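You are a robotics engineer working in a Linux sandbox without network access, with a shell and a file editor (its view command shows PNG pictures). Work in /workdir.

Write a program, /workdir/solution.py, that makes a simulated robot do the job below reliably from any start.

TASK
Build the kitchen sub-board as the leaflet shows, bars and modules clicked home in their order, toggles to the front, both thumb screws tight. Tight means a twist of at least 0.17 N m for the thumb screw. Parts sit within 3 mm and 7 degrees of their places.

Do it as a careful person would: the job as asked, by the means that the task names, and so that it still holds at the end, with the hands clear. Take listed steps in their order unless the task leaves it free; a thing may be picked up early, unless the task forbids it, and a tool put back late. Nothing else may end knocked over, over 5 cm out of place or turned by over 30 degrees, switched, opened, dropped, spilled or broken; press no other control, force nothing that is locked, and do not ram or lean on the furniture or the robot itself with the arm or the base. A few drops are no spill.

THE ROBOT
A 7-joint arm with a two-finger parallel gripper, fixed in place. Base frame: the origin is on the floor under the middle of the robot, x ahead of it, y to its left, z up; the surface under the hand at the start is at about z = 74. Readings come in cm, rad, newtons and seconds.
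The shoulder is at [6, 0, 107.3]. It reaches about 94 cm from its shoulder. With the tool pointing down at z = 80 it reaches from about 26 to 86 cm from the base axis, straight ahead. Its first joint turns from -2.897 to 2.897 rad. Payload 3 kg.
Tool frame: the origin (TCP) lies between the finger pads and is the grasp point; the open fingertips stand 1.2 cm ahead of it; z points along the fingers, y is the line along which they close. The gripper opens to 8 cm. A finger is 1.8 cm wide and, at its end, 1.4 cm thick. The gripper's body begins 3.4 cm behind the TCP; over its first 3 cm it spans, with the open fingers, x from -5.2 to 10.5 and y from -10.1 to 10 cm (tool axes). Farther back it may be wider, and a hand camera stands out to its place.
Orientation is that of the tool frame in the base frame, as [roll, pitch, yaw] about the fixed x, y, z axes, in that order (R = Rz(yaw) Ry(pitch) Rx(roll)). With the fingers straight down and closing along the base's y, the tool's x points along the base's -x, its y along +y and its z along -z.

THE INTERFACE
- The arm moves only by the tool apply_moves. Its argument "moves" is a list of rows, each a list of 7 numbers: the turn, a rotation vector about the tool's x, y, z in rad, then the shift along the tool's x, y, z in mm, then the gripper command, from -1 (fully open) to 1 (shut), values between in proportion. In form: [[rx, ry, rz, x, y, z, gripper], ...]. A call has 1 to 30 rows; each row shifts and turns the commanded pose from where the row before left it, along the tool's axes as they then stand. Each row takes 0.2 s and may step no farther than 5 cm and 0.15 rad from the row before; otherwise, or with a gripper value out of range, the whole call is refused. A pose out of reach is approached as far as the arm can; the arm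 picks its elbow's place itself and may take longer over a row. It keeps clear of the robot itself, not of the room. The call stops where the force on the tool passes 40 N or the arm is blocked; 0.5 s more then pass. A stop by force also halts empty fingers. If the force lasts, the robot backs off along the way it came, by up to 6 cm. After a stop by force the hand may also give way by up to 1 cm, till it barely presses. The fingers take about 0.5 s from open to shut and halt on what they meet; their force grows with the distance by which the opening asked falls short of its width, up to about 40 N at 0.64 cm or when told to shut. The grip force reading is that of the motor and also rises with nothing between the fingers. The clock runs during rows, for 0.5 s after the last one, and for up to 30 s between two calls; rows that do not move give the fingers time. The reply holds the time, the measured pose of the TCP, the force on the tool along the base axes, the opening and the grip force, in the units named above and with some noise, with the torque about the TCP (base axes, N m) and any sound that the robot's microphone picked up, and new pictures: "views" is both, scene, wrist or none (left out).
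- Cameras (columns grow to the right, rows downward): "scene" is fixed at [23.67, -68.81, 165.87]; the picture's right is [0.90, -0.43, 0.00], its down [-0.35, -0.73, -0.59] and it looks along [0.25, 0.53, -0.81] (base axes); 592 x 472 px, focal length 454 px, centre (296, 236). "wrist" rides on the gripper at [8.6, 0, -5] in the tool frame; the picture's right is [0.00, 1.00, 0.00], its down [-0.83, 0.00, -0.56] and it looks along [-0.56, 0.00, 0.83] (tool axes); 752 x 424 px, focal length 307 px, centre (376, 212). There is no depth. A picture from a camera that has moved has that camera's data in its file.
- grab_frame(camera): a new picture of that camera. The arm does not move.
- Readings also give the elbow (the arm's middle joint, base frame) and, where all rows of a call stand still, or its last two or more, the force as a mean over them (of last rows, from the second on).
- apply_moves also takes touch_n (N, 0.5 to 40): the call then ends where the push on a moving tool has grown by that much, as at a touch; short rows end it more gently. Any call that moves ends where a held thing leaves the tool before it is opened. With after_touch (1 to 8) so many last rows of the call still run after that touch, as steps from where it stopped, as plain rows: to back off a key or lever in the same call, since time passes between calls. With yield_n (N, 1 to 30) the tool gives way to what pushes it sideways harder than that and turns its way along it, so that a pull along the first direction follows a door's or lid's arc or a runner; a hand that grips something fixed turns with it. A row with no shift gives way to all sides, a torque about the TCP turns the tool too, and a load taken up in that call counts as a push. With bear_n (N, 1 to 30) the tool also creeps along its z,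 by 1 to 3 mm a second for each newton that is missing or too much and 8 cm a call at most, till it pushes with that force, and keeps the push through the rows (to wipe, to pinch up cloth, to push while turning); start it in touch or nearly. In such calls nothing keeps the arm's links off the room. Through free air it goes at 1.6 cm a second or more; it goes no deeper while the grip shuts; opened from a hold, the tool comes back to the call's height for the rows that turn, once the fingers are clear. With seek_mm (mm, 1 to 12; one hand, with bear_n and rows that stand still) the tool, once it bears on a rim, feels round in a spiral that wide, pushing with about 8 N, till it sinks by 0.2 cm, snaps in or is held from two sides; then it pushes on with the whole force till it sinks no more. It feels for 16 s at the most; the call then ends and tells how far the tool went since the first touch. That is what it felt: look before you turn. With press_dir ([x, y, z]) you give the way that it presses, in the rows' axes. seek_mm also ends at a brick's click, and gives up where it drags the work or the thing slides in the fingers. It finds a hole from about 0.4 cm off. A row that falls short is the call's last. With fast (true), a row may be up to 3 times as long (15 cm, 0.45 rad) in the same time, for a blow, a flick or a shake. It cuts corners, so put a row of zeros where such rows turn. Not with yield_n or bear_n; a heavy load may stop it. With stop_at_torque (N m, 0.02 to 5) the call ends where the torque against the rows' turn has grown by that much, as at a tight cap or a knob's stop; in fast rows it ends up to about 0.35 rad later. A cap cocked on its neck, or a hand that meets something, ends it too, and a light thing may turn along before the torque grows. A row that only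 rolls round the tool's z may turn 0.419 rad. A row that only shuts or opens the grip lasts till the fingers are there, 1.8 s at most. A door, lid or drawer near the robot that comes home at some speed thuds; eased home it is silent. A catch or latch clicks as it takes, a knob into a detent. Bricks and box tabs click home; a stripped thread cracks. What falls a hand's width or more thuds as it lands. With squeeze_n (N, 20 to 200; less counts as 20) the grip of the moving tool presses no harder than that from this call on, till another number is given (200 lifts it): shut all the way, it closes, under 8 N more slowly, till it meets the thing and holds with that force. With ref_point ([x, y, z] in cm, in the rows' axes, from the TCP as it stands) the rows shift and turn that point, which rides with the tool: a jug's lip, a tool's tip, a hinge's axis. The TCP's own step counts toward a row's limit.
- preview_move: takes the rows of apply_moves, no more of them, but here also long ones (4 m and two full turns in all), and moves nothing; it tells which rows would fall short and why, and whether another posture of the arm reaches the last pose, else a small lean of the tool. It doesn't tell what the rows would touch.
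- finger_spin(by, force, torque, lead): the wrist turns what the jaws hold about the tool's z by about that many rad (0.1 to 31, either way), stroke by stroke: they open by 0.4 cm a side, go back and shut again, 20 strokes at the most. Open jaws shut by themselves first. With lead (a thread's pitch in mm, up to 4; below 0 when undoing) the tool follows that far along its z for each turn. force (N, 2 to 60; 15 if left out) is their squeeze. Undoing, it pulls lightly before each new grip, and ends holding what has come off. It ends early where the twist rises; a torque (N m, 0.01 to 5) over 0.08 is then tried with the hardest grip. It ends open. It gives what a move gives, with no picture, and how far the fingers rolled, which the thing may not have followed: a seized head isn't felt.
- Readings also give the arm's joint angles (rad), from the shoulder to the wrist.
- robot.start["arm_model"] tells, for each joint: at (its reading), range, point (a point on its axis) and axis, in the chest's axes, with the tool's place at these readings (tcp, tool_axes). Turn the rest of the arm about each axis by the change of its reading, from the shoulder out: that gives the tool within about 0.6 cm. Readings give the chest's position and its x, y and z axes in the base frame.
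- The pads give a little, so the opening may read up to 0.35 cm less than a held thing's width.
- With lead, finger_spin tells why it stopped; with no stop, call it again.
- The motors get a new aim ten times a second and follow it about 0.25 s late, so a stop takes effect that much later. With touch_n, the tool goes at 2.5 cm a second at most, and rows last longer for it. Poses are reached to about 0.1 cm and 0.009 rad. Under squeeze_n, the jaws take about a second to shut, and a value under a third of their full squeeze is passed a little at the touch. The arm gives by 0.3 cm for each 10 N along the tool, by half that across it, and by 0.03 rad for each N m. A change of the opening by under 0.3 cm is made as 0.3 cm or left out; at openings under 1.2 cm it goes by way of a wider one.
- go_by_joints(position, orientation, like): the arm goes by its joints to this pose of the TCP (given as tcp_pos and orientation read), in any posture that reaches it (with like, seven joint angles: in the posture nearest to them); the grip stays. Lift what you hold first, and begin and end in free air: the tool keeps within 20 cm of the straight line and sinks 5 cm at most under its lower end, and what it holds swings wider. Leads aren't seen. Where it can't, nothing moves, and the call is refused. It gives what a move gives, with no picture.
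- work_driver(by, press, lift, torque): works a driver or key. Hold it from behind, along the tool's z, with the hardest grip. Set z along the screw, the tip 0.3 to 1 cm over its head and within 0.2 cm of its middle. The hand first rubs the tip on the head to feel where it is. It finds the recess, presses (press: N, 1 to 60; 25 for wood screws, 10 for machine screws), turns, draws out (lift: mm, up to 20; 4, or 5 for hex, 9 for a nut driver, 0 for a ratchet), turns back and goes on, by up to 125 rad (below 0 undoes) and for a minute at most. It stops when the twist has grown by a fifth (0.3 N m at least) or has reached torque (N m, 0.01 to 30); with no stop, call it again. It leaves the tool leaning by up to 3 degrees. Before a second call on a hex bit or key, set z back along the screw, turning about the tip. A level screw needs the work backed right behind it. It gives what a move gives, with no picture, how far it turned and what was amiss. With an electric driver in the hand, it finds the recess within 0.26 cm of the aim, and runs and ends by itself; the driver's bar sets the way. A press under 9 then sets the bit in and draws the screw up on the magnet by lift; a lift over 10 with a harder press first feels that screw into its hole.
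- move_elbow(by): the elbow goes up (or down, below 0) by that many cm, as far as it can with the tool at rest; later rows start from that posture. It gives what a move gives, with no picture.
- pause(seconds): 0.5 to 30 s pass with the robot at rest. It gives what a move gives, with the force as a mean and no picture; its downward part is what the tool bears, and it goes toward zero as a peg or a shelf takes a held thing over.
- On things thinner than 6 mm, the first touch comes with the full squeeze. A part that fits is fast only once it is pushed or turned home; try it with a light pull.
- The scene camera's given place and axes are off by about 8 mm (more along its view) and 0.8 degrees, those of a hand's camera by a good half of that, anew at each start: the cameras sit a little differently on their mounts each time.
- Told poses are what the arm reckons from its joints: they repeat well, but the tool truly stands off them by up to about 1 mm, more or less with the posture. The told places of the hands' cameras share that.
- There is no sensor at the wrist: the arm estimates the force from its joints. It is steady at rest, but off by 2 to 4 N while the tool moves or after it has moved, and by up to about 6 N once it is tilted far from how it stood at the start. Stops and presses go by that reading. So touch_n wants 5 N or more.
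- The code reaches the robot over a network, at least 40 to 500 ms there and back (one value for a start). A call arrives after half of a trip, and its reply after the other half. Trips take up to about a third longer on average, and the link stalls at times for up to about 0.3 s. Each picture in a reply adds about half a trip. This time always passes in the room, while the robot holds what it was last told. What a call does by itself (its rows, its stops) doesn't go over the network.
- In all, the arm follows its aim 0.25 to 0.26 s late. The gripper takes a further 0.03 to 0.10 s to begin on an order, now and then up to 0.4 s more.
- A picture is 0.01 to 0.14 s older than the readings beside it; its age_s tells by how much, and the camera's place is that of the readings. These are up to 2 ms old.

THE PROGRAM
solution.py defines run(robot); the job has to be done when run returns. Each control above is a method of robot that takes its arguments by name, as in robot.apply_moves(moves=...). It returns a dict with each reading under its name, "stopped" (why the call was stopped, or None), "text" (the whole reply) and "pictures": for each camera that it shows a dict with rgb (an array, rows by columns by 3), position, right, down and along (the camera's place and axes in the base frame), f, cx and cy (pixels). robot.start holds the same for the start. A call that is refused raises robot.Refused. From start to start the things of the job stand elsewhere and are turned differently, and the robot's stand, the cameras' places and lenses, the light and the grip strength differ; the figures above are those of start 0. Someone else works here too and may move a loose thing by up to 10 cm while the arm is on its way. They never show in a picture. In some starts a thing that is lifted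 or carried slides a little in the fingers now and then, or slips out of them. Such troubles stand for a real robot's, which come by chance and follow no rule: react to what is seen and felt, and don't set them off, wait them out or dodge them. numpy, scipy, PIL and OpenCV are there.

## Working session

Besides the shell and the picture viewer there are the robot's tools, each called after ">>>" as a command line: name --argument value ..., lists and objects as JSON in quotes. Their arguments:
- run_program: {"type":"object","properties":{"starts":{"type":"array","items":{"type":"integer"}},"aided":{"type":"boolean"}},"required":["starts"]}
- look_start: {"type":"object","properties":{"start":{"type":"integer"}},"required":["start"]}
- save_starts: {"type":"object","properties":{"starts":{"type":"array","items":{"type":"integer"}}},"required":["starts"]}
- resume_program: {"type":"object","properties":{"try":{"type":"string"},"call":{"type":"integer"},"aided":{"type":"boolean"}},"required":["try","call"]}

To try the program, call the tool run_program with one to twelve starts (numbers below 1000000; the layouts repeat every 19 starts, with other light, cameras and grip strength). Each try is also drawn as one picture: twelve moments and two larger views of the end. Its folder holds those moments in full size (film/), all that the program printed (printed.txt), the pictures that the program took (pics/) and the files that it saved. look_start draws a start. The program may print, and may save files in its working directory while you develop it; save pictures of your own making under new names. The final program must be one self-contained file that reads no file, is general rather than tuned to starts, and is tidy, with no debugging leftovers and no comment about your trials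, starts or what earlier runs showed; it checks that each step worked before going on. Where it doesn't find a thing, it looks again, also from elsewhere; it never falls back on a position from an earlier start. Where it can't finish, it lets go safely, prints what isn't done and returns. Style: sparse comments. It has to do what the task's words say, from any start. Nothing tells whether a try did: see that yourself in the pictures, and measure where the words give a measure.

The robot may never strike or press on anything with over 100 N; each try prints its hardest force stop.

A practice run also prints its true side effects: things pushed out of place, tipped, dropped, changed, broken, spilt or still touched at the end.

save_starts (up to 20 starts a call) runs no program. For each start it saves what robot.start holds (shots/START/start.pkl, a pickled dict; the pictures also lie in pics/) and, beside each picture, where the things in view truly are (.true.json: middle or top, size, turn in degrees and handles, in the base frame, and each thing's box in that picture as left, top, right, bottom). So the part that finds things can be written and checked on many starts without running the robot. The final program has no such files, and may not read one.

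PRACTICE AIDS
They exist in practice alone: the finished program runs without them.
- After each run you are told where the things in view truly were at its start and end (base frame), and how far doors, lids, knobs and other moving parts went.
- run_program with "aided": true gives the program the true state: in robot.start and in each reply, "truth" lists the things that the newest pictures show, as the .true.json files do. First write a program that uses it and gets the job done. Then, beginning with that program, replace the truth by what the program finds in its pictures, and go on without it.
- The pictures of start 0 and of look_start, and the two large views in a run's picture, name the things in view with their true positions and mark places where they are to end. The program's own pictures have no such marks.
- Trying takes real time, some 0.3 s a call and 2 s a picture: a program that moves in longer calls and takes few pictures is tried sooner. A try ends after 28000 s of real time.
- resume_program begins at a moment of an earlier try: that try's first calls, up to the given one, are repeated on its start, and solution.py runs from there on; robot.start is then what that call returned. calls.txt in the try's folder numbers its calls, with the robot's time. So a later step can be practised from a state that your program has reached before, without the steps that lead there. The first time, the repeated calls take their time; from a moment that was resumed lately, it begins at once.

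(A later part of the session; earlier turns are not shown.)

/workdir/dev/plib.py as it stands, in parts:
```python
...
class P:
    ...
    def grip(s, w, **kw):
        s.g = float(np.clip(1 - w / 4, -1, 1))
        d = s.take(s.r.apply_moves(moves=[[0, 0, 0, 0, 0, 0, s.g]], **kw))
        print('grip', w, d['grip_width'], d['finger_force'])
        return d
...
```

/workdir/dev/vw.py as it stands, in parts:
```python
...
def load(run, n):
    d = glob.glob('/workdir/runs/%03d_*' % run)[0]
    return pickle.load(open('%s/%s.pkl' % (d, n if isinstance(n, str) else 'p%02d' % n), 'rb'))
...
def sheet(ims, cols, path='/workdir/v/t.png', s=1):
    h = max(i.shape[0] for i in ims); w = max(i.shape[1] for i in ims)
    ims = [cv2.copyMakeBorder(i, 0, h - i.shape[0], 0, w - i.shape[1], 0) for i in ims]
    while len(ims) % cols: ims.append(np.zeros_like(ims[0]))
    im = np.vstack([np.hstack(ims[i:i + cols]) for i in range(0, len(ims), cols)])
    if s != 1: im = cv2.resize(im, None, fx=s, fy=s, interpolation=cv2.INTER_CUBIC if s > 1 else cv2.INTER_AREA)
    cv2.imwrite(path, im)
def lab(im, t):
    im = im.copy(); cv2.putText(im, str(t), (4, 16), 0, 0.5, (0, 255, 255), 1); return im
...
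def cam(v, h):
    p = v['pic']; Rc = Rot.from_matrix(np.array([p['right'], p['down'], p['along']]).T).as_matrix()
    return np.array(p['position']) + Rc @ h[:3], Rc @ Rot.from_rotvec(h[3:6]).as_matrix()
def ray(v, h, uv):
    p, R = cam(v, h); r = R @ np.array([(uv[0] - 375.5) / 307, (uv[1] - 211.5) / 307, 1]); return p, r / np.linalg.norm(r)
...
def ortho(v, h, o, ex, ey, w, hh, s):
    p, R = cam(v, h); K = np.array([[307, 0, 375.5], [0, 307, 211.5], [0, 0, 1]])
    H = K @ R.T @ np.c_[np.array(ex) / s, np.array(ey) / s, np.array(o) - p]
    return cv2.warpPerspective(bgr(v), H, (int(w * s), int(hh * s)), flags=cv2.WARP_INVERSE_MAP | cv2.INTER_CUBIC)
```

View /workdir/v/t.png

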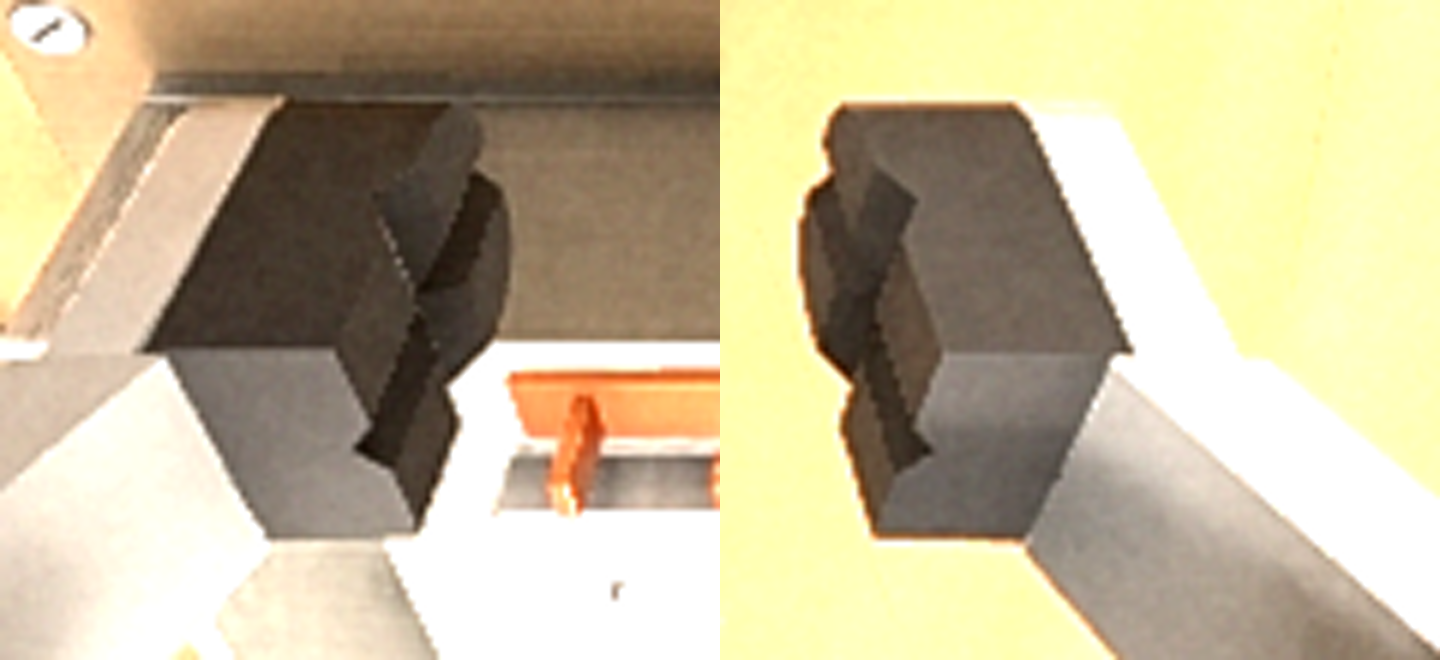

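```bash
cd /workdir/dev; cat > o1.py <<'EOF'
from vw import *
h=np.load('h3.npy')
def og(n,c,yaw,w,hh,s=40,g=1.3,ey=None,run=3,h=h):
    a=np.radians(yaw); ex=np.array([np.cos(a),np.sin(a),0]); ey=np.array([np.sin(a),-np.cos(a),0]) if ey is None else np.array(ey)
    im=cv2.convertScaleAbs(ortho(load(run,n),h,np.array(c)-ex*w/2-ey*hh/2,ex,ey,w,hh,s),alpha=g)
    for i in range(-int(w/2),int(w/2)+1):
        for j in range(-int(hh/2),int(hh/2)+1):
            cv2.drawMarker(im,(int((i+w/2)*s),int((j+hh/2)*s)),(0,0,255) if i==0 or j==0 else (255,255,0),0,5)
    return lab(im,n)
if __name__=='__main__':
    sheet([og(30,(36.9,-2,75.75),5,10,8),og(29,(36.9,-2,75.75),5,10,8),og(35,(56.2,29.4,75.75),3,10,8,g=1),og(23,(35.7,-29.5,75.4),48,10,8),
    og(34,(44.7,15.4,80.6),3,10,8,g=1),og(34,(46.1,22.8,80.6),1,10,8,g=1),og(35,(59.8,20,80.6),-3,10,8,g=1),og(35,(59.8,20,78.4),-3,10,8,g=1),
    og(23,(39+.9*np.sin(np.radians(-64)),-39.6+.9*np.cos(np.radians(64)),74.7),64,10,8,ey=(0,0,-1),g=3),og(21,(35.9,-13.2,75.25),98,10,8,ey=(0,0,-1),g=5),og(32,(40.6,15.2,76.5),93,10,8,ey=(0,0,-1),g=2),og(33,(48.5+.17,10.2-.88,77.7),11,10,8,ey=(0,0,-1),g=2)],4,s=1.2)
EOF
python3 o1.py
```

```text
(no output)
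```

View /workdir/v/t.png

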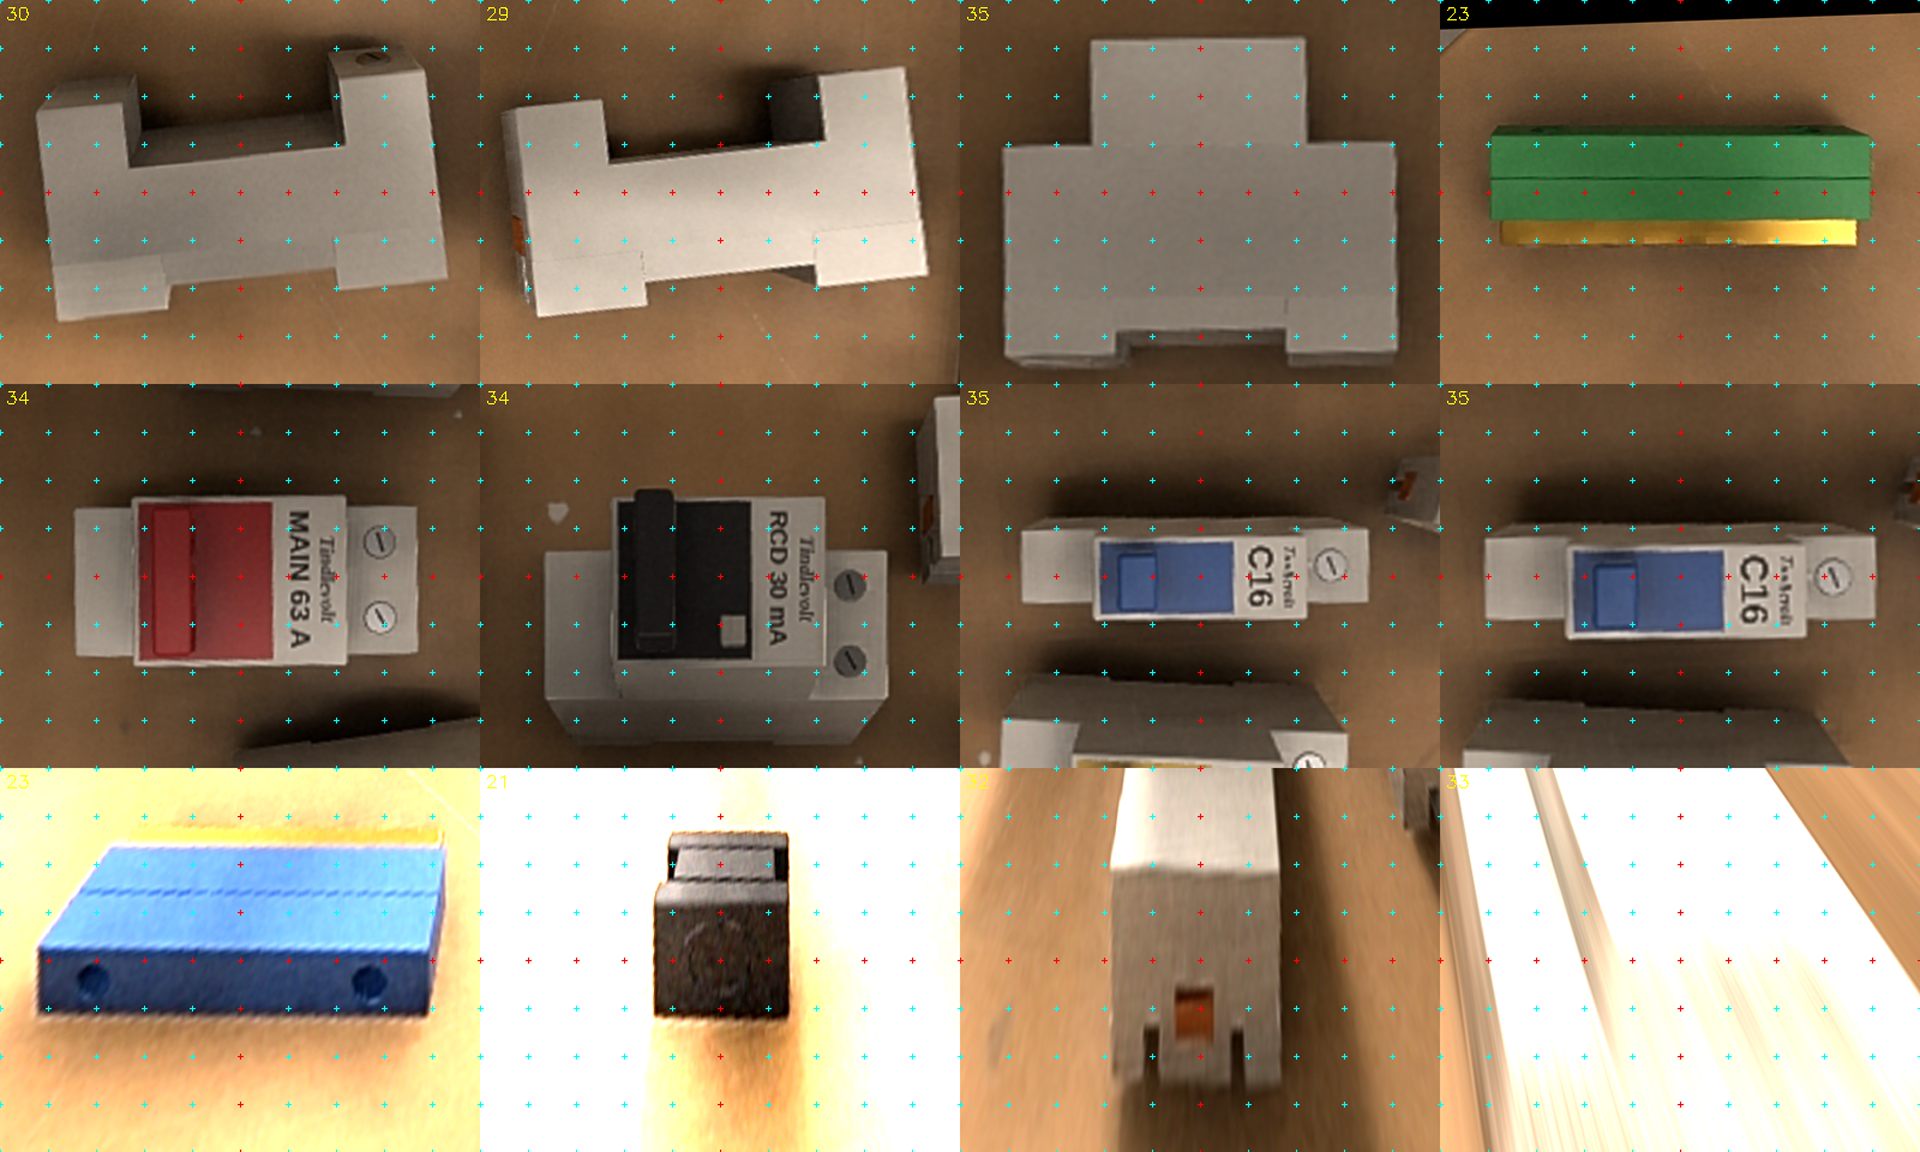

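```bash
cd /workdir
cd dev; python3 -c "
from vw import *
import pickle
out=[]
for i in (0,1,2,3,6,9,10,15):
  d=pickle.load(open('../shots/%d/start.pkl'%i,'rb'))
  for c in ('scene','wrist'):
    im=cv2.GaussianBlur(d['pictures'][c]['rgb'].astype(np.float32),(0,0),0.8)+4
    L=np.log(im); u=L[...,0]-L[...,2]; v=L[...,1]-(L[...,0]+L[...,2])/2
    w=(u>0.5)&(u<1.2)&(abs(v)<0.1)
    print(i,c,np.median(u[w]).round(2),np.median(v[w]).round(3),np.percentile(im[w][:,1],[5,50,95]).round(),np.median(u[(u<0.35)&(im[...,1]>150)]).round(2),np.median(v[(u<0.35)&(im[...,1]>150)]).round(3))
    if c=='wrist':
        P=np.full((360,460,3),255,np.uint8)
        x=np.clip((u+1.6)*100,0,459).astype(int);y=np.clip((1.4-v)*130,0,359).astype(int)
        P[y,x]=np.clip(im-4,0,255)[...,::-1]
        for k in range(-1,4): cv2.line(P,(int((k+1.6)*100),0),(int((k+1.6)*100),360),(200,200,200))
        for k in range(-1,2): cv2.line(P,(0,int((1.4-k)*130)),(460,int((1.4-k)*130)),(200,200,200))
        out.append(lab(P,i))
sheet(out,4)
"
```

```text
0 scene 0.62 0.047 [ 89. 118. 131.] 0.09 0.005
0 wrist 0.7 0.047 [ 65. 104. 120.] 0.16 0.009
1 scene 0.63 0.049 [ 51. 114. 130.] 0.15 0.017
1 wrist 0.7 0.045 [ 54. 101. 117.] 0.18 0.01
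2 scene 0.59 0.054 [ 89. 121. 140.] 0.07 0.012
2 wrist 0.59 0.058 [ 78. 135. 158.] 0.07 0.019
3 scene 0.71 0.04 [ 56. 104. 122.] 0.19 0.004
3 wrist 0.63 0.045 [ 77. 136. 156.] 0.11 0.011
6 scene 0.63 0.048 [ 59. 145. 164.] 0.19 0.009
6 wrist 0.64 0.066 [ 63. 112. 130.] 0.16 0.02
9 scene 0.64 0.078 [ 80. 152. 175.] 0.19 0.035
9 wrist 0.66 0.069 [ 66. 118. 148.] 0.18 0.025
10 scene 0.54 0.033 [ 76. 130. 144.] 0.02 -0.011
10 wrist 0.54 0.034 [ 88. 130. 151.] 0.07 -0.006
15 scene 0.64 0.085 [ 93. 125. 140.] 0.11 0.039
15 wrist 0.65 0.057 [ 62. 119. 140.] 0.13 0.02
```

View /workdir/v/t.png

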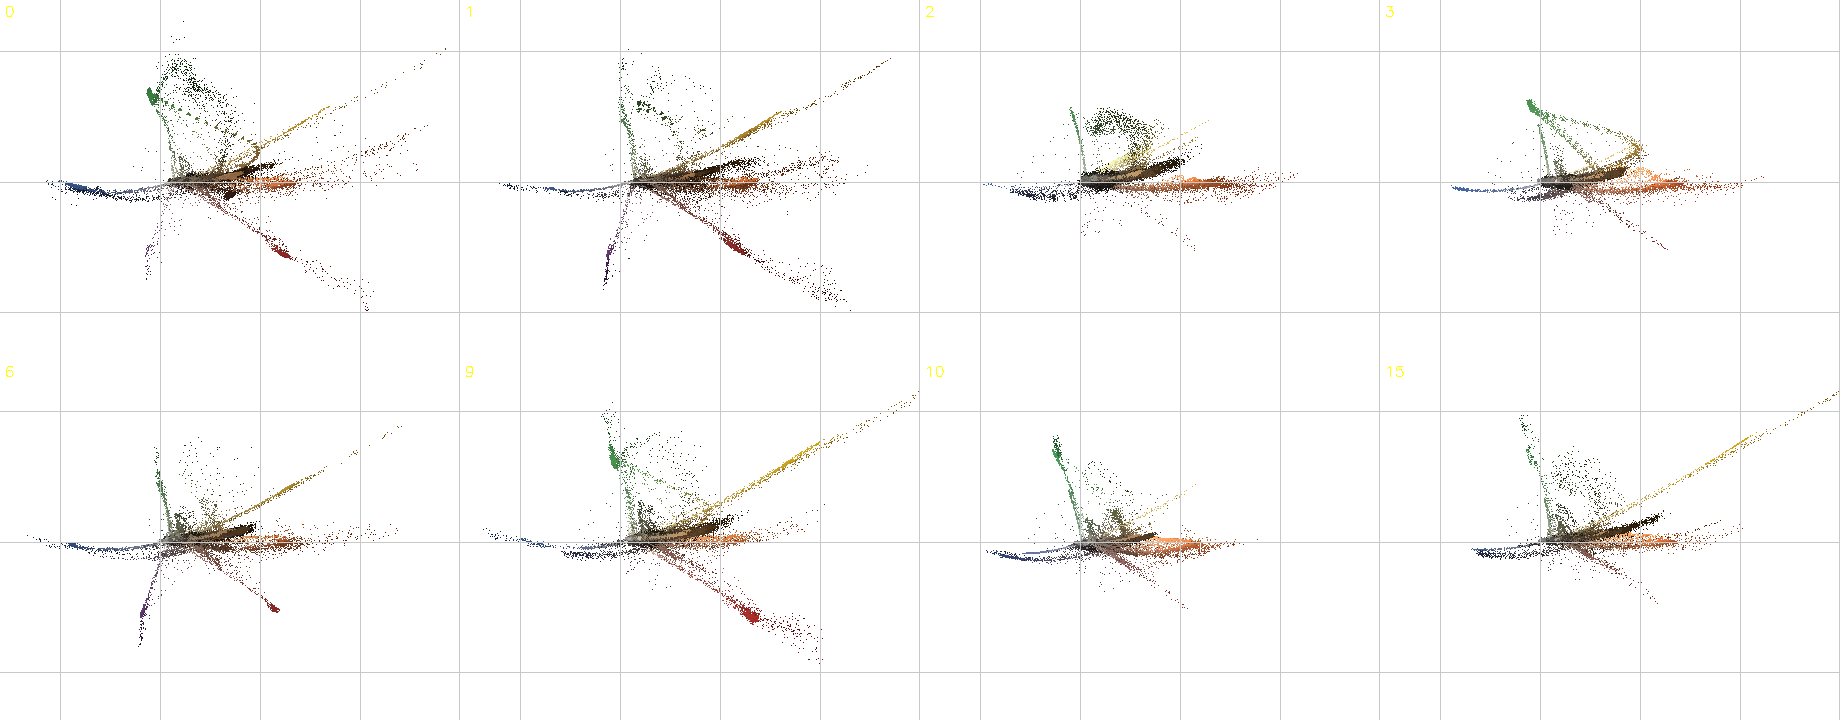

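```bash
cd /workdir/dev; cat > a_geom.py <<'EOF'
"""Builds the kitchen sub-board. Lengths are in cm; poses are 4 x 4 matrices in the base frame."""
import itertools

import cv2
import numpy as np
from scipy import ndimage
from scipy.optimize import least_squares
from scipy.spatial.transform import Rotation

TABLE = 74.0
X, Y, Z = np.eye(3)
WOOD, WHITE, BLACK, RED, ORANGE, YELLOW, GREEN, BLUE, PURPLE, OTHER = range(10)


class Trouble(Exception):
    """A step did not work."""


# ---------------------------------------------------------------- geometry

def unit(v):
    return np.asarray(v, float) / np.linalg.norm(v)


def rot(vector):
    return Rotation.from_rotvec(vector).as_matrix()


def rotvec(R):
    return Rotation.from_matrix(R).as_rotvec()


def pose(p=(0, 0, 0), R=None):
    T = np.eye(4)
    T[:3, 3] = p
    if R is not None:
        T[:3, :3] = R
    return T


def flat(x, y, z, yaw=0.0):
    return pose((x, y, z), rot(Z * yaw))


def inv(T):
    return pose(-T[:3, :3].T @ T[:3, 3], T[:3, :3].T)


def carry(T, points):
    return np.asarray(points) @ T[:3, :3].T + T[:3, 3]


def shifted(T, by):
    return pose(T[:3, 3] + by, T[:3, :3])


def turned(T, vector, about):
    return pose(about) @ pose(R=rot(vector)) @ pose(-np.asarray(about)) @ T


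def angle_between(A, B):
    return np.arccos(np.clip((np.trace(A[:3, :3].T @ B[:3, :3]) - 1) / 2, -1, 1))


def heading(v):
    return np.arctan2(v[1], v[0])


def wrap(a):
    return (a + np.pi) % (2 * np.pi) - np.pi


CORNERS = np.array(list(itertools.product((0, 1), repeat=3)), float)


class Shape:
    """Boxes (x0, x1, y0, y1, z0, z1, colour), upright rounds (x, y, r, z0, z1, colour) and painted marks."""

    def __init__(self, boxes=(), rounds=(), marks=()):
        cubes = list(boxes) + [(x - r, x + r, y - r, y + r, a, b, c) for x, y, r, a, b, c in rounds] + list(marks)
        table = np.array(cubes, float)
        spans = np.sort(table[:, :6].reshape(-1, 3, 2), axis=2)
        self.lo, self.hi = spans[..., 0], spans[..., 1]
        self.colour = table[:, 6].astype(int)
        self.solids = len(boxes) + len(rounds)
        self.round = np.zeros(len(table), bool)
        self.round[len(boxes):self.solids] = True
        self.low, self.high = self.lo[:self.solids].min(0), self.hi[:self.solids].max(0)
        self.middle = (self.low + self.high) / 2
        self.radius = np.linalg.norm(self.high - self.low) / 2
        self.corners = self.low + CORNERS * (self.high - self.low)
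        self._edges = None

    def colour_at(self, points):
        found = np.full(len(points), -1)
        for lo, hi, colour, is_round in zip(self.lo, self.hi, self.colour, self.round):
            inside = ((points > lo) & (points < hi)).all(1)
            if is_round:
                inside &= np.linalg.norm(points[:, :2] - (lo + hi)[:2] / 2, axis=1) < (hi[0] - lo[0]) / 2
            found[inside] = colour
        return found

    def cast(self, origin, rays):
        """Depth and colour of the first surface on each ray."""
        rays = np.where(np.abs(rays) < 1e-9, 1e-9, rays)
        slope = np.ascontiguousarray((1 / rays).T)
        depth, colour = np.full(len(rays), np.inf), np.full(len(rays), -1)
        for lo, hi, paint, is_round in zip(self.lo - origin, self.hi - origin, self.colour, self.round):
            a, b = lo[:, None] * slope, hi[:, None] * slope
            near, far = np.minimum(a, b), np.maximum(a, b)
            if is_round:
                centre, square = (lo + hi)[:2] / 2, (rays[:, :2] ** 2).sum(1)
                mid = rays[:, :2] @ centre / square
                half = mid ** 2 - (centre @ centre - (hi[0] - lo[0]) ** 2 / 4) / square
                half = np.sign(half) * np.sqrt(np.abs(half))
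                near[:2], far[:2] = mid - half, mid + half
            near, far = near.max(0), far.min(0)
            hit = (near < far) & (near > 0) & (near < depth)
            depth[hit], colour[hit] = near[hit], paint
        return depth, colour

    def edges(self):
        """Points on the outer edges and their directions."""
        if self._edges is None:
            self._edges = self.trace_edges()
        return self._edges[:2]

    def trace_edges(self):
        step = np.clip(self.radius / 25, 0.12, 0.4)
        owner, share, along, side = [], [], [], []
        for k, size in enumerate(self.hi - self.lo):
            if self.round[k]:
                turn = np.linspace(0, 2 * np.pi, max(12, int(np.pi * size[0] / step)), endpoint=False)
                radial = np.c_[np.cos(turn), np.sin(turn), 0 * turn]
                lines = [((radial + (1, 1, 2 * level)) / 2, np.cross(Z, radial), radial) for level in (0, 1)]
            else:
                lines = []
                for axis in np.flatnonzero(size > 0.25):
                    n = max(2, int(size[axis] / step))
                    for corner in CORNERS[CORNERS[:, axis] == 0]:
                        u = corner + np.eye(3)[axis] * ((np.arange(n) + 0.5) / n)[:, None]
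                        lines.append((u, np.tile(np.eye(3)[axis], (n, 1)), np.tile(np.eye(3)[axis - 1], (n, 1))))
            for u, direction, across in lines:
                owner += [k] * len(u)
                share.append(u), along.append(direction), side.append(across)
        owner, share, along, side = np.array(owner), np.vstack(share), np.vstack(along), np.vstack(side)
        points = self.lo[owner] + share * (self.hi - self.lo)[owner]
        third = np.cross(along, side)
        around = np.array([self.colour_at(points + 0.004 * (a * side + b * third))
                           for a, b in itertools.product((-1, 1), repeat=2)])
        filled = (around >= 0).sum(0)
        two_colours = np.where(around < 0, 99, around).min(0) != around.max(0)
        painted = owner >= self.solids
        keep = np.flatnonzero(np.where(painted, filled == 1, (filled % 2 == 1) | ((filled == 2) & two_colours)))
        keep = keep[np.unique(np.round(points[keep] / step * 1.5), axis=0, return_index=True)[1]]
        return points[keep], along[keep], owner[keep], share[keep]
EOF
cat > c_view.py <<'EOF'


# ---------------------------------------------------------------- pictures

# Colour, then mean and spread of red over blue, green excess and brightness (logs, from the table's own).
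SHADES = np.array([
    (WOOD, 0.00, 0.000, 0.00, 0.06, 0.020, 0.25), (WOOD, 0.13, 0.025, -0.60, 0.10, 0.030, 0.40),
    (WHITE, -0.52, -0.035, 0.40, 0.07, 0.020, 0.25), (WHITE, -0.38, -0.025, -0.10, 0.09, 0.020, 0.30),
    (BLACK, -0.52, -0.045, -1.20, 0.20, 0.050, 0.35), (RED, 0.45, -0.520, -0.60, 0.30, 0.150, 0.50),
    (ORANGE, 0.60, -0.060, -0.10, 0.25, 0.050, 0.50), (YELLOW, 0.70, 0.400, 0.20, 0.40, 0.150, 0.45),
    (GREEN, -0.55, 0.580, -0.10, 0.25, 0.200, 0.55), (BLUE, -1.35, -0.080, -0.35, 0.30, 0.060, 0.55),
    (PURPLE, -0.78, -0.520, -0.60, 0.15, 0.170, 0.50)])


def tones(rgb):
    logs = np.log(cv2.GaussianBlur(rgb.astype(np.float32), (0, 0), 0.7) + 4)
    r, g, b = np.moveaxis(logs, 2, 0)
    tone = np.dstack([r - b, g - (r + b) / 2, g])
    some = tone[::3, ::3].reshape(-1, 3)
    wooden = (some[:, 0] > 0.45) & (some[:, 0] < 1.0) & (np.abs(some[:, 1] - 0.055) < 0.07) & (some[:, 2] > 4)
    if wooden.sum() < 300:
        return tone - np.float32((0.63, 0.055, 4.8))
    return tone - np.median(some[wooden], axis=0)


def colour_odds(rgb):
    tone = tones(rgb)
    odds = np.zeros((OTHER + 1,) + rgb.shape[:2], np.float32)
    for shade in SHADES.astype(np.float32):
        distance = (((tone - shade[1:4]) / shade[4:]) ** 2).sum(2)
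        odds[int(shade[0])] += (1 + distance / 6) ** -4.5 / shade[4:].prod()
    return odds / odds.sum(0)


def sample(image, uv, outside=0.0):
    shape = uv.shape[:-1]
    uv = uv.reshape(-1, 2).astype(np.float32)
    grid = np.resize(uv, (len(uv) // 1024 + 1, 1024, 2)) if len(uv) else np.zeros((1, 1024, 2), np.float32)
    values = cv2.remap(image, grid, None, cv2.INTER_LINEAR, borderValue=(outside,) * 4)
    return values.reshape((-1,) + image.shape[2:])[:len(uv)].reshape(shape + image.shape[2:])


class View:
    """A picture with its camera; `mount` is the camera's true pose in its told frame."""

    def __init__(self, picture, mount, tool=None, blind=None):
        self.rgb = np.asarray(picture['rgb'])
        self.image = cv2.GaussianBlur(self.rgb.astype(np.float32) / 255, (0, 0), 0.6)
        self.odds = colour_odds(self.rgb)
        axes = np.array([picture['right'], picture['down'], picture['along']], float).T
        self.told = pose(picture['position'], rot(rotvec(axes)))
        self.mount, self.tool = mount, tool
        self.f, self.centre = picture['f'], np.array([picture['cx'], picture['cy']]) - 0.5
        self.clear = np.ones(self.rgb.shape[:2], np.float32)
        self.clear[:2] = self.clear[-2:] = self.clear[:, :2] = self.clear[:, -2:] = 0
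        if blind is not None:
            self.clear[blind] = 0

    @property
    def camera(self):
        return self.told @ self.mount

    def project(self, points, camera=None):
        local = carry(inv(self.camera if camera is None else camera), points)
        return local[..., :2] / np.maximum(local[..., 2:], 0.5) * self.f + self.centre

    def rays(self, uv):
        return np.c_[(uv - self.centre) / self.f, np.ones(len(uv))] @ self.camera[:3, :3].T

    def cast(self, scene, uv):
        """Depth, colour and number in `scene` of what each pixel should show."""
        rays, origin = self.rays(uv), self.camera[:3, 3]
        depth = np.where(rays[:, 2] < -1e-3, (TABLE - origin[2]) / np.minimum(rays[:, 2], -1e-3), np.inf)
        colour, owner = np.full(len(uv), WOOD), np.full(len(uv), -1)
        for k, (shape, T) in enumerate(scene):
            box = self.project(carry(T, shape.corners))
            near = np.flatnonzero(((uv > box.min(0) - 1) & (uv < box.max(0) + 1)).all(1))
            if len(near):
                reach, paint = shape.cast(carry(inv(T), origin), rays[near] @ T[:3, :3])
                front = reach < depth[near]
                near = near[front]
                depth[near], colour[near], owner[near] = reach[front], paint[front], k
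        return depth, colour, owner

    def match(self, shape, T, others, reach):
        """Pairs the visible edge points of a shape with edges found within `reach` pixels of them."""
        points, along = shape.edges()
        world = carry(T, points)
        uv = self.project(world)
        ids = np.flatnonzero(sample(self.clear, uv) > 0.99)
        scene = [(shape, T)] + list(others)
        camera = self.camera
        depth = (world[ids] - camera[:3, 3]) @ camera[:3, 2]
        ids = ids[(self.cast(scene, uv[ids])[0] > depth - 0.06) & (depth > 2)]
        tangent = self.project(world[ids] + 0.1 * along[ids] @ T[:3, :3].T) - uv[ids]
        length = np.linalg.norm(tangent, axis=1)
        long_enough = length > 0.03 * self.f / np.linalg.norm(world[ids] - camera[:3, 3], axis=1)
        ids, tangent = ids[long_enough], (tangent / np.maximum(length, 1e-9)[:, None])[long_enough]
        uv, normal = uv[ids], tangent[:, ::-1] * (1, -1)
        steps = np.arange(-np.ceil(reach) - 2, np.ceil(reach) + 2.1, 0.5)
        line = uv[:, None] + steps[:, None] * normal[:, None]
        profile = sum(sample(self.image, line + k * tangent[:, None]) for k in (-1, 0, 1)) / 3
        slope = np.linalg.norm(profile[:, 5:-3] - profile[:, 3:-5], axis=2)
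        slope /= profile.mean((1, 2))[:, None] + 0.1
        peak = np.zeros(slope.shape, bool)
        peak[:, 1:-1] = (slope[:, 1:-1] >= slope[:, :-2]) & (slope[:, 1:-1] > slope[:, 2:])
        clear = sample(self.clear, line)
        peak &= (clear[:, 8:] > 0.99) & (clear[:, :-8] > 0.99)
        before, after = (self.cast(scene, uv + k * normal)[1] for k in (-1.2, 1.2))
        agree = np.ones(slope.shape)
        for colour in np.unique(np.r_[before, after]):
            if colour != OTHER:
                odds = 0.1 + 0.9 * sample(self.odds[colour], line)
                agree[before == colour] *= odds[before == colour, :-8]
                agree[after == colour] *= odds[after == colour, 8:]
        steps = steps[4:-4]
        merit = peak * slope / (slope + 0.15) * np.sqrt(agree) * np.exp(-(steps / reach) ** 2)
        best = np.clip(merit.argmax(1), 1, len(steps) - 2)
        rows = np.arange(len(ids))
        a, b, c = (slope[rows, best + k] for k in (-1, 0, 1))
        offset = steps[best] + 0.25 * (a - c) / np.minimum(a - 2 * b + c, -1e-6)
        weight = peak[rows, best] * b / (b + 0.15) * np.sqrt(agree[rows, best]) * (b > 0.03)
        weight *= np.where(before == after, 0.6, 1.0)
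        offset = np.clip(offset, -reach - 1, reach + 1)
        return Match(self, ids, points[ids], uv + offset[:, None] * normal, normal, weight)


class Match:
    def __init__(self, view, ids, points, found, normal, weight):
        self.view, self.ids, self.points, self.found, self.normal, self.weight = view, ids, points, found, normal, weight

    def misses(self, T, camera=None):
        return ((self.view.project(carry(T, self.points), camera) - self.found) * self.normal).sum(1)


def robust_fit(misses, weight, spread, scale, start=None):
    """Steps that bring `misses` to zero; outliers count little and `spread` is each step's likely size."""
    spread = np.asarray(spread, float)
    x = np.zeros(len(spread)) if start is None else np.array(start, float)
    at = misses(x)
    jacobian = np.array([(misses(x + 1e-4 * d) - at) / 1e-4 for d in np.eye(len(x))]).T
    step = np.zeros(len(x))
    for _ in range(8):
        trust = weight / (1 + ((at + jacobian @ step) / scale) ** 2) ** 2 / scale ** 2 / 4
        normal = jacobian.T @ (jacobian * trust[:, None]) + np.diag(spread ** -2)
        step = np.linalg.solve(normal, -jacobian.T @ (trust * at) - x / spread ** 2)
    return x + step
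EOF
cat > meas.py <<'EOF'
from vw import *
exec(open('a_geom.py').read()); exec(open('c_view.py').read())
np.set_printoptions(precision=3,suppress=True,linewidth=150)
def mkview(run,n,mount):
    d=load(run,n); b=np.zeros((424,752),bool)
    m=np.zeros((424,752),np.uint8)
    cv2.fillPoly(m,[np.array([(185,300),(262,300),(262,385),(170,424),(60,424)]),np.array([(545,300),(465,300),(465,385),(560,424),(670,424)])],1)
    return View(d['pic'],mount,blind=m>0)
def overlay(v,items,s=2,crop=True,g=1.0):
    im=cv2.resize(cv2.convertScaleAbs(v.rgb[...,::-1],alpha=g),None,fx=s,fy=s,interpolation=cv2.INTER_CUBIC); al=[]
    for sh,T in items:
        m=v.match(sh,T,[i for i in items if i[1] is not T],2); uv=v.project(carry(T,m.points)); al.append(uv)
        for p,w in zip(uv,m.weight): cv2.circle(im,tuple(np.round(((p+0.5)*s-0.5)*16).astype(int)),12,(0,255,0) if w>0.15 else (255,0,255),-1,cv2.LINE_AA,4)
    al=np.vstack(al)
    if crop and len(al):
        a=np.maximum((al.min(0)-12)*s,0).astype(int);b=((al.max(0)+12)*s).astype(int); im=im[a[1]:b[1],a[0]:b[0]]
    return im
def measure(fn,par,T,views,mount=None,reaches=(6,4,3,2,1.5,1.5),axis=Z,sp=0.3):
    keys=list(par); n=len(keys)
    for reach in reaches:
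        sh=fn(**par); sh.edges(); own,share=sh._edges[2:]
        ms=[v.match(sh,T,[],reach) for v in views]; ms=[m for m in ms if len(m.ids)>10]
        cen=carry(T,sh.middle)
        def un(x): return {k:par[k]+x[i] for i,k in enumerate(keys)}, shifted(turned(T,Z*x[n+2],cen),(x[n],x[n+1],0)), pose(x[n+3:n+6],rot(x[n+6:n+9]))
        def f(x):
            p,TT,dm=un(x); s=fn(**p); P=s.lo[own]+share*(s.hi-s.lo)[own]; out=[]
            for k,m in enumerate(ms):
                m.points=P[m.ids]; e=x[n+9+3*k:n+12+3*k]; out.append(m.misses(TT,shifted(m.view.camera@dm,e)))
            return np.concatenate(out)
        hs=[0.3]*3+[0.01]*3 if mount is not None else [1e-5]*6
        x=robust_fit(f,np.concatenate([m.weight for m in ms]),[sp]*n+[1,1,0.2]+hs+[0.006]*3*len(ms),reach/3)
        par,T,dm=un(x)
        if mount is not None: mount[:]=mount@dm
        r=f(x); w=np.concatenate([m.weight for m in ms])
    print({k:round(float(v),3) for k,v in par.items()},T[:3,3],np.degrees(heading(T[:3,0])).round(1),'med',np.median(abs(r[w>0.2])).round(3),'views',len(ms))
    return par,T
EOF
cat > m1.py <<'EOF'
from meas import *
h=np.load('h3.npy'); mount=pose(h[:3],rot(h[3:]))
def encl(px=15,py=9.8,pz=1.2,fz=1.5,wx=13.5,wy=8.25,wt=0.28,wz=4.2,nx=5.5,nw=1.15,nz=2.4,rx=11.15,ry=1.75,rz=2.3,cx=10.8,c0=-3.6,c1=-2.4,cz=1.6,f0=-3.5,f1=-2.6,ft=0.07,fh=2.6,pitch=1.8,qx=11.95,qy=6.2,qr=0.65,qz=6.4,gx=5.4,gy=5.9,gd=2.8,gr=0.25,gz=2.3,mx=2.0,my=0.4,hr=0.25):
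    B=[(-px,px,-py,py,0,pz,OTHER),(-wx,wx,-wy,wy,pz,fz,WHITE),(-rx,rx,-ry,ry,rz-0.1,rz,WHITE),(-cx,cx,c0,c1,fz,cz,ORANGE)]
    R=[];M=[]
    for s in (-1,1):
        B+=[(s*wx,s*(wx-wt),-wy,wy,fz,wz,WHITE),(-wx,wx,s*wy,s*(wy-wt),fz,nz,WHITE)]
        B+=[(a,b,s*wy,s*(wy-wt),nz,wz,WHITE) for a,b in ((-wx,-nx-nw),(-nx+nw,nx-nw),(nx+nw,wx))]
        R+=[(s*qx,s*qy,qr,fz,qz,WHITE)]+[(s*gx+k*gd,gy,gr,fz,gz,WHITE) for k in (-1,1)]+[(s*qx,s*qy,hr,qz,qz+0.01,BLACK)]
        M+=[(s*gx-mx,s*gx+mx,gy-my,gy+my,fz,fz+0.01,GREEN if s>0 else BLUE)]
    B+=[((k-5.5)*pitch-ft,(k-5.5)*pitch+ft,f0,f1,cz,fh,ORANGE) for k in range(12)]
    return Shape(B,R,M)
import inspect
def defaults(f): return {k:v.default for k,v in inspect.signature(f).parameters.items()}
if __name__=='__main__':
    V=[mkview(3,n,mount) for n in range(1,19)]
    par,T=measure(encl,defaults(encl),flat(53.45,-10.05,74,-np.pi/2),V,mount,reaches=(5,4,3,3,2,2,1.5,1.5))
    print(mount[:3,3],rotvec(mount[:3,:3])); np.save('h3b.npy',np.r_[mount[:3,3],rotvec(mount[:3,:3])])
    sheet([overlay(V[i],[(encl(**par),T)]) for i in (10,14)],1)
EOF
time python3 m1.py
```

```text
{'px': 14.78, 'py': 9.714, 'pz': 1.102, 'fz': 1.599, 'wx': 13.49, 'wy': 8.296, 'wt': 0.294, 'wz': 4.161, 'nx': 5.494, 'nw': 1.134, 'nz': 2.066, 'rx': 11.126, 'ry': 1.698, 'rz': 2.311, 'cx': 10.8, 'c0': -3.606, 'c1': -2.413, 'cz': 1.744, 'f0': -3.396, 'f1': -2.6, 'ft': 0.086, 'fh': 2.768, 'pitch': 1.799, 'qx': 11.994, 'qy': 6.191, 'qr': 0.678, 'qz': 6.371, 'gx': 5.498, 'gy': 5.838, 'gd': 2.795, 'gr': 0.163, 'gz': 2.331, 'mx': 1.996, 'my': 0.397, 'hr': 0.238} [ 53.461 -10.07   74.   ] -90.0 med 0.174 views 18
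[ 0.412 -0.113 -0.981] [ 0.005  0.002 -0.003]
real	0m5.209s
user	0m6.120s
sys	0m0.376s
```

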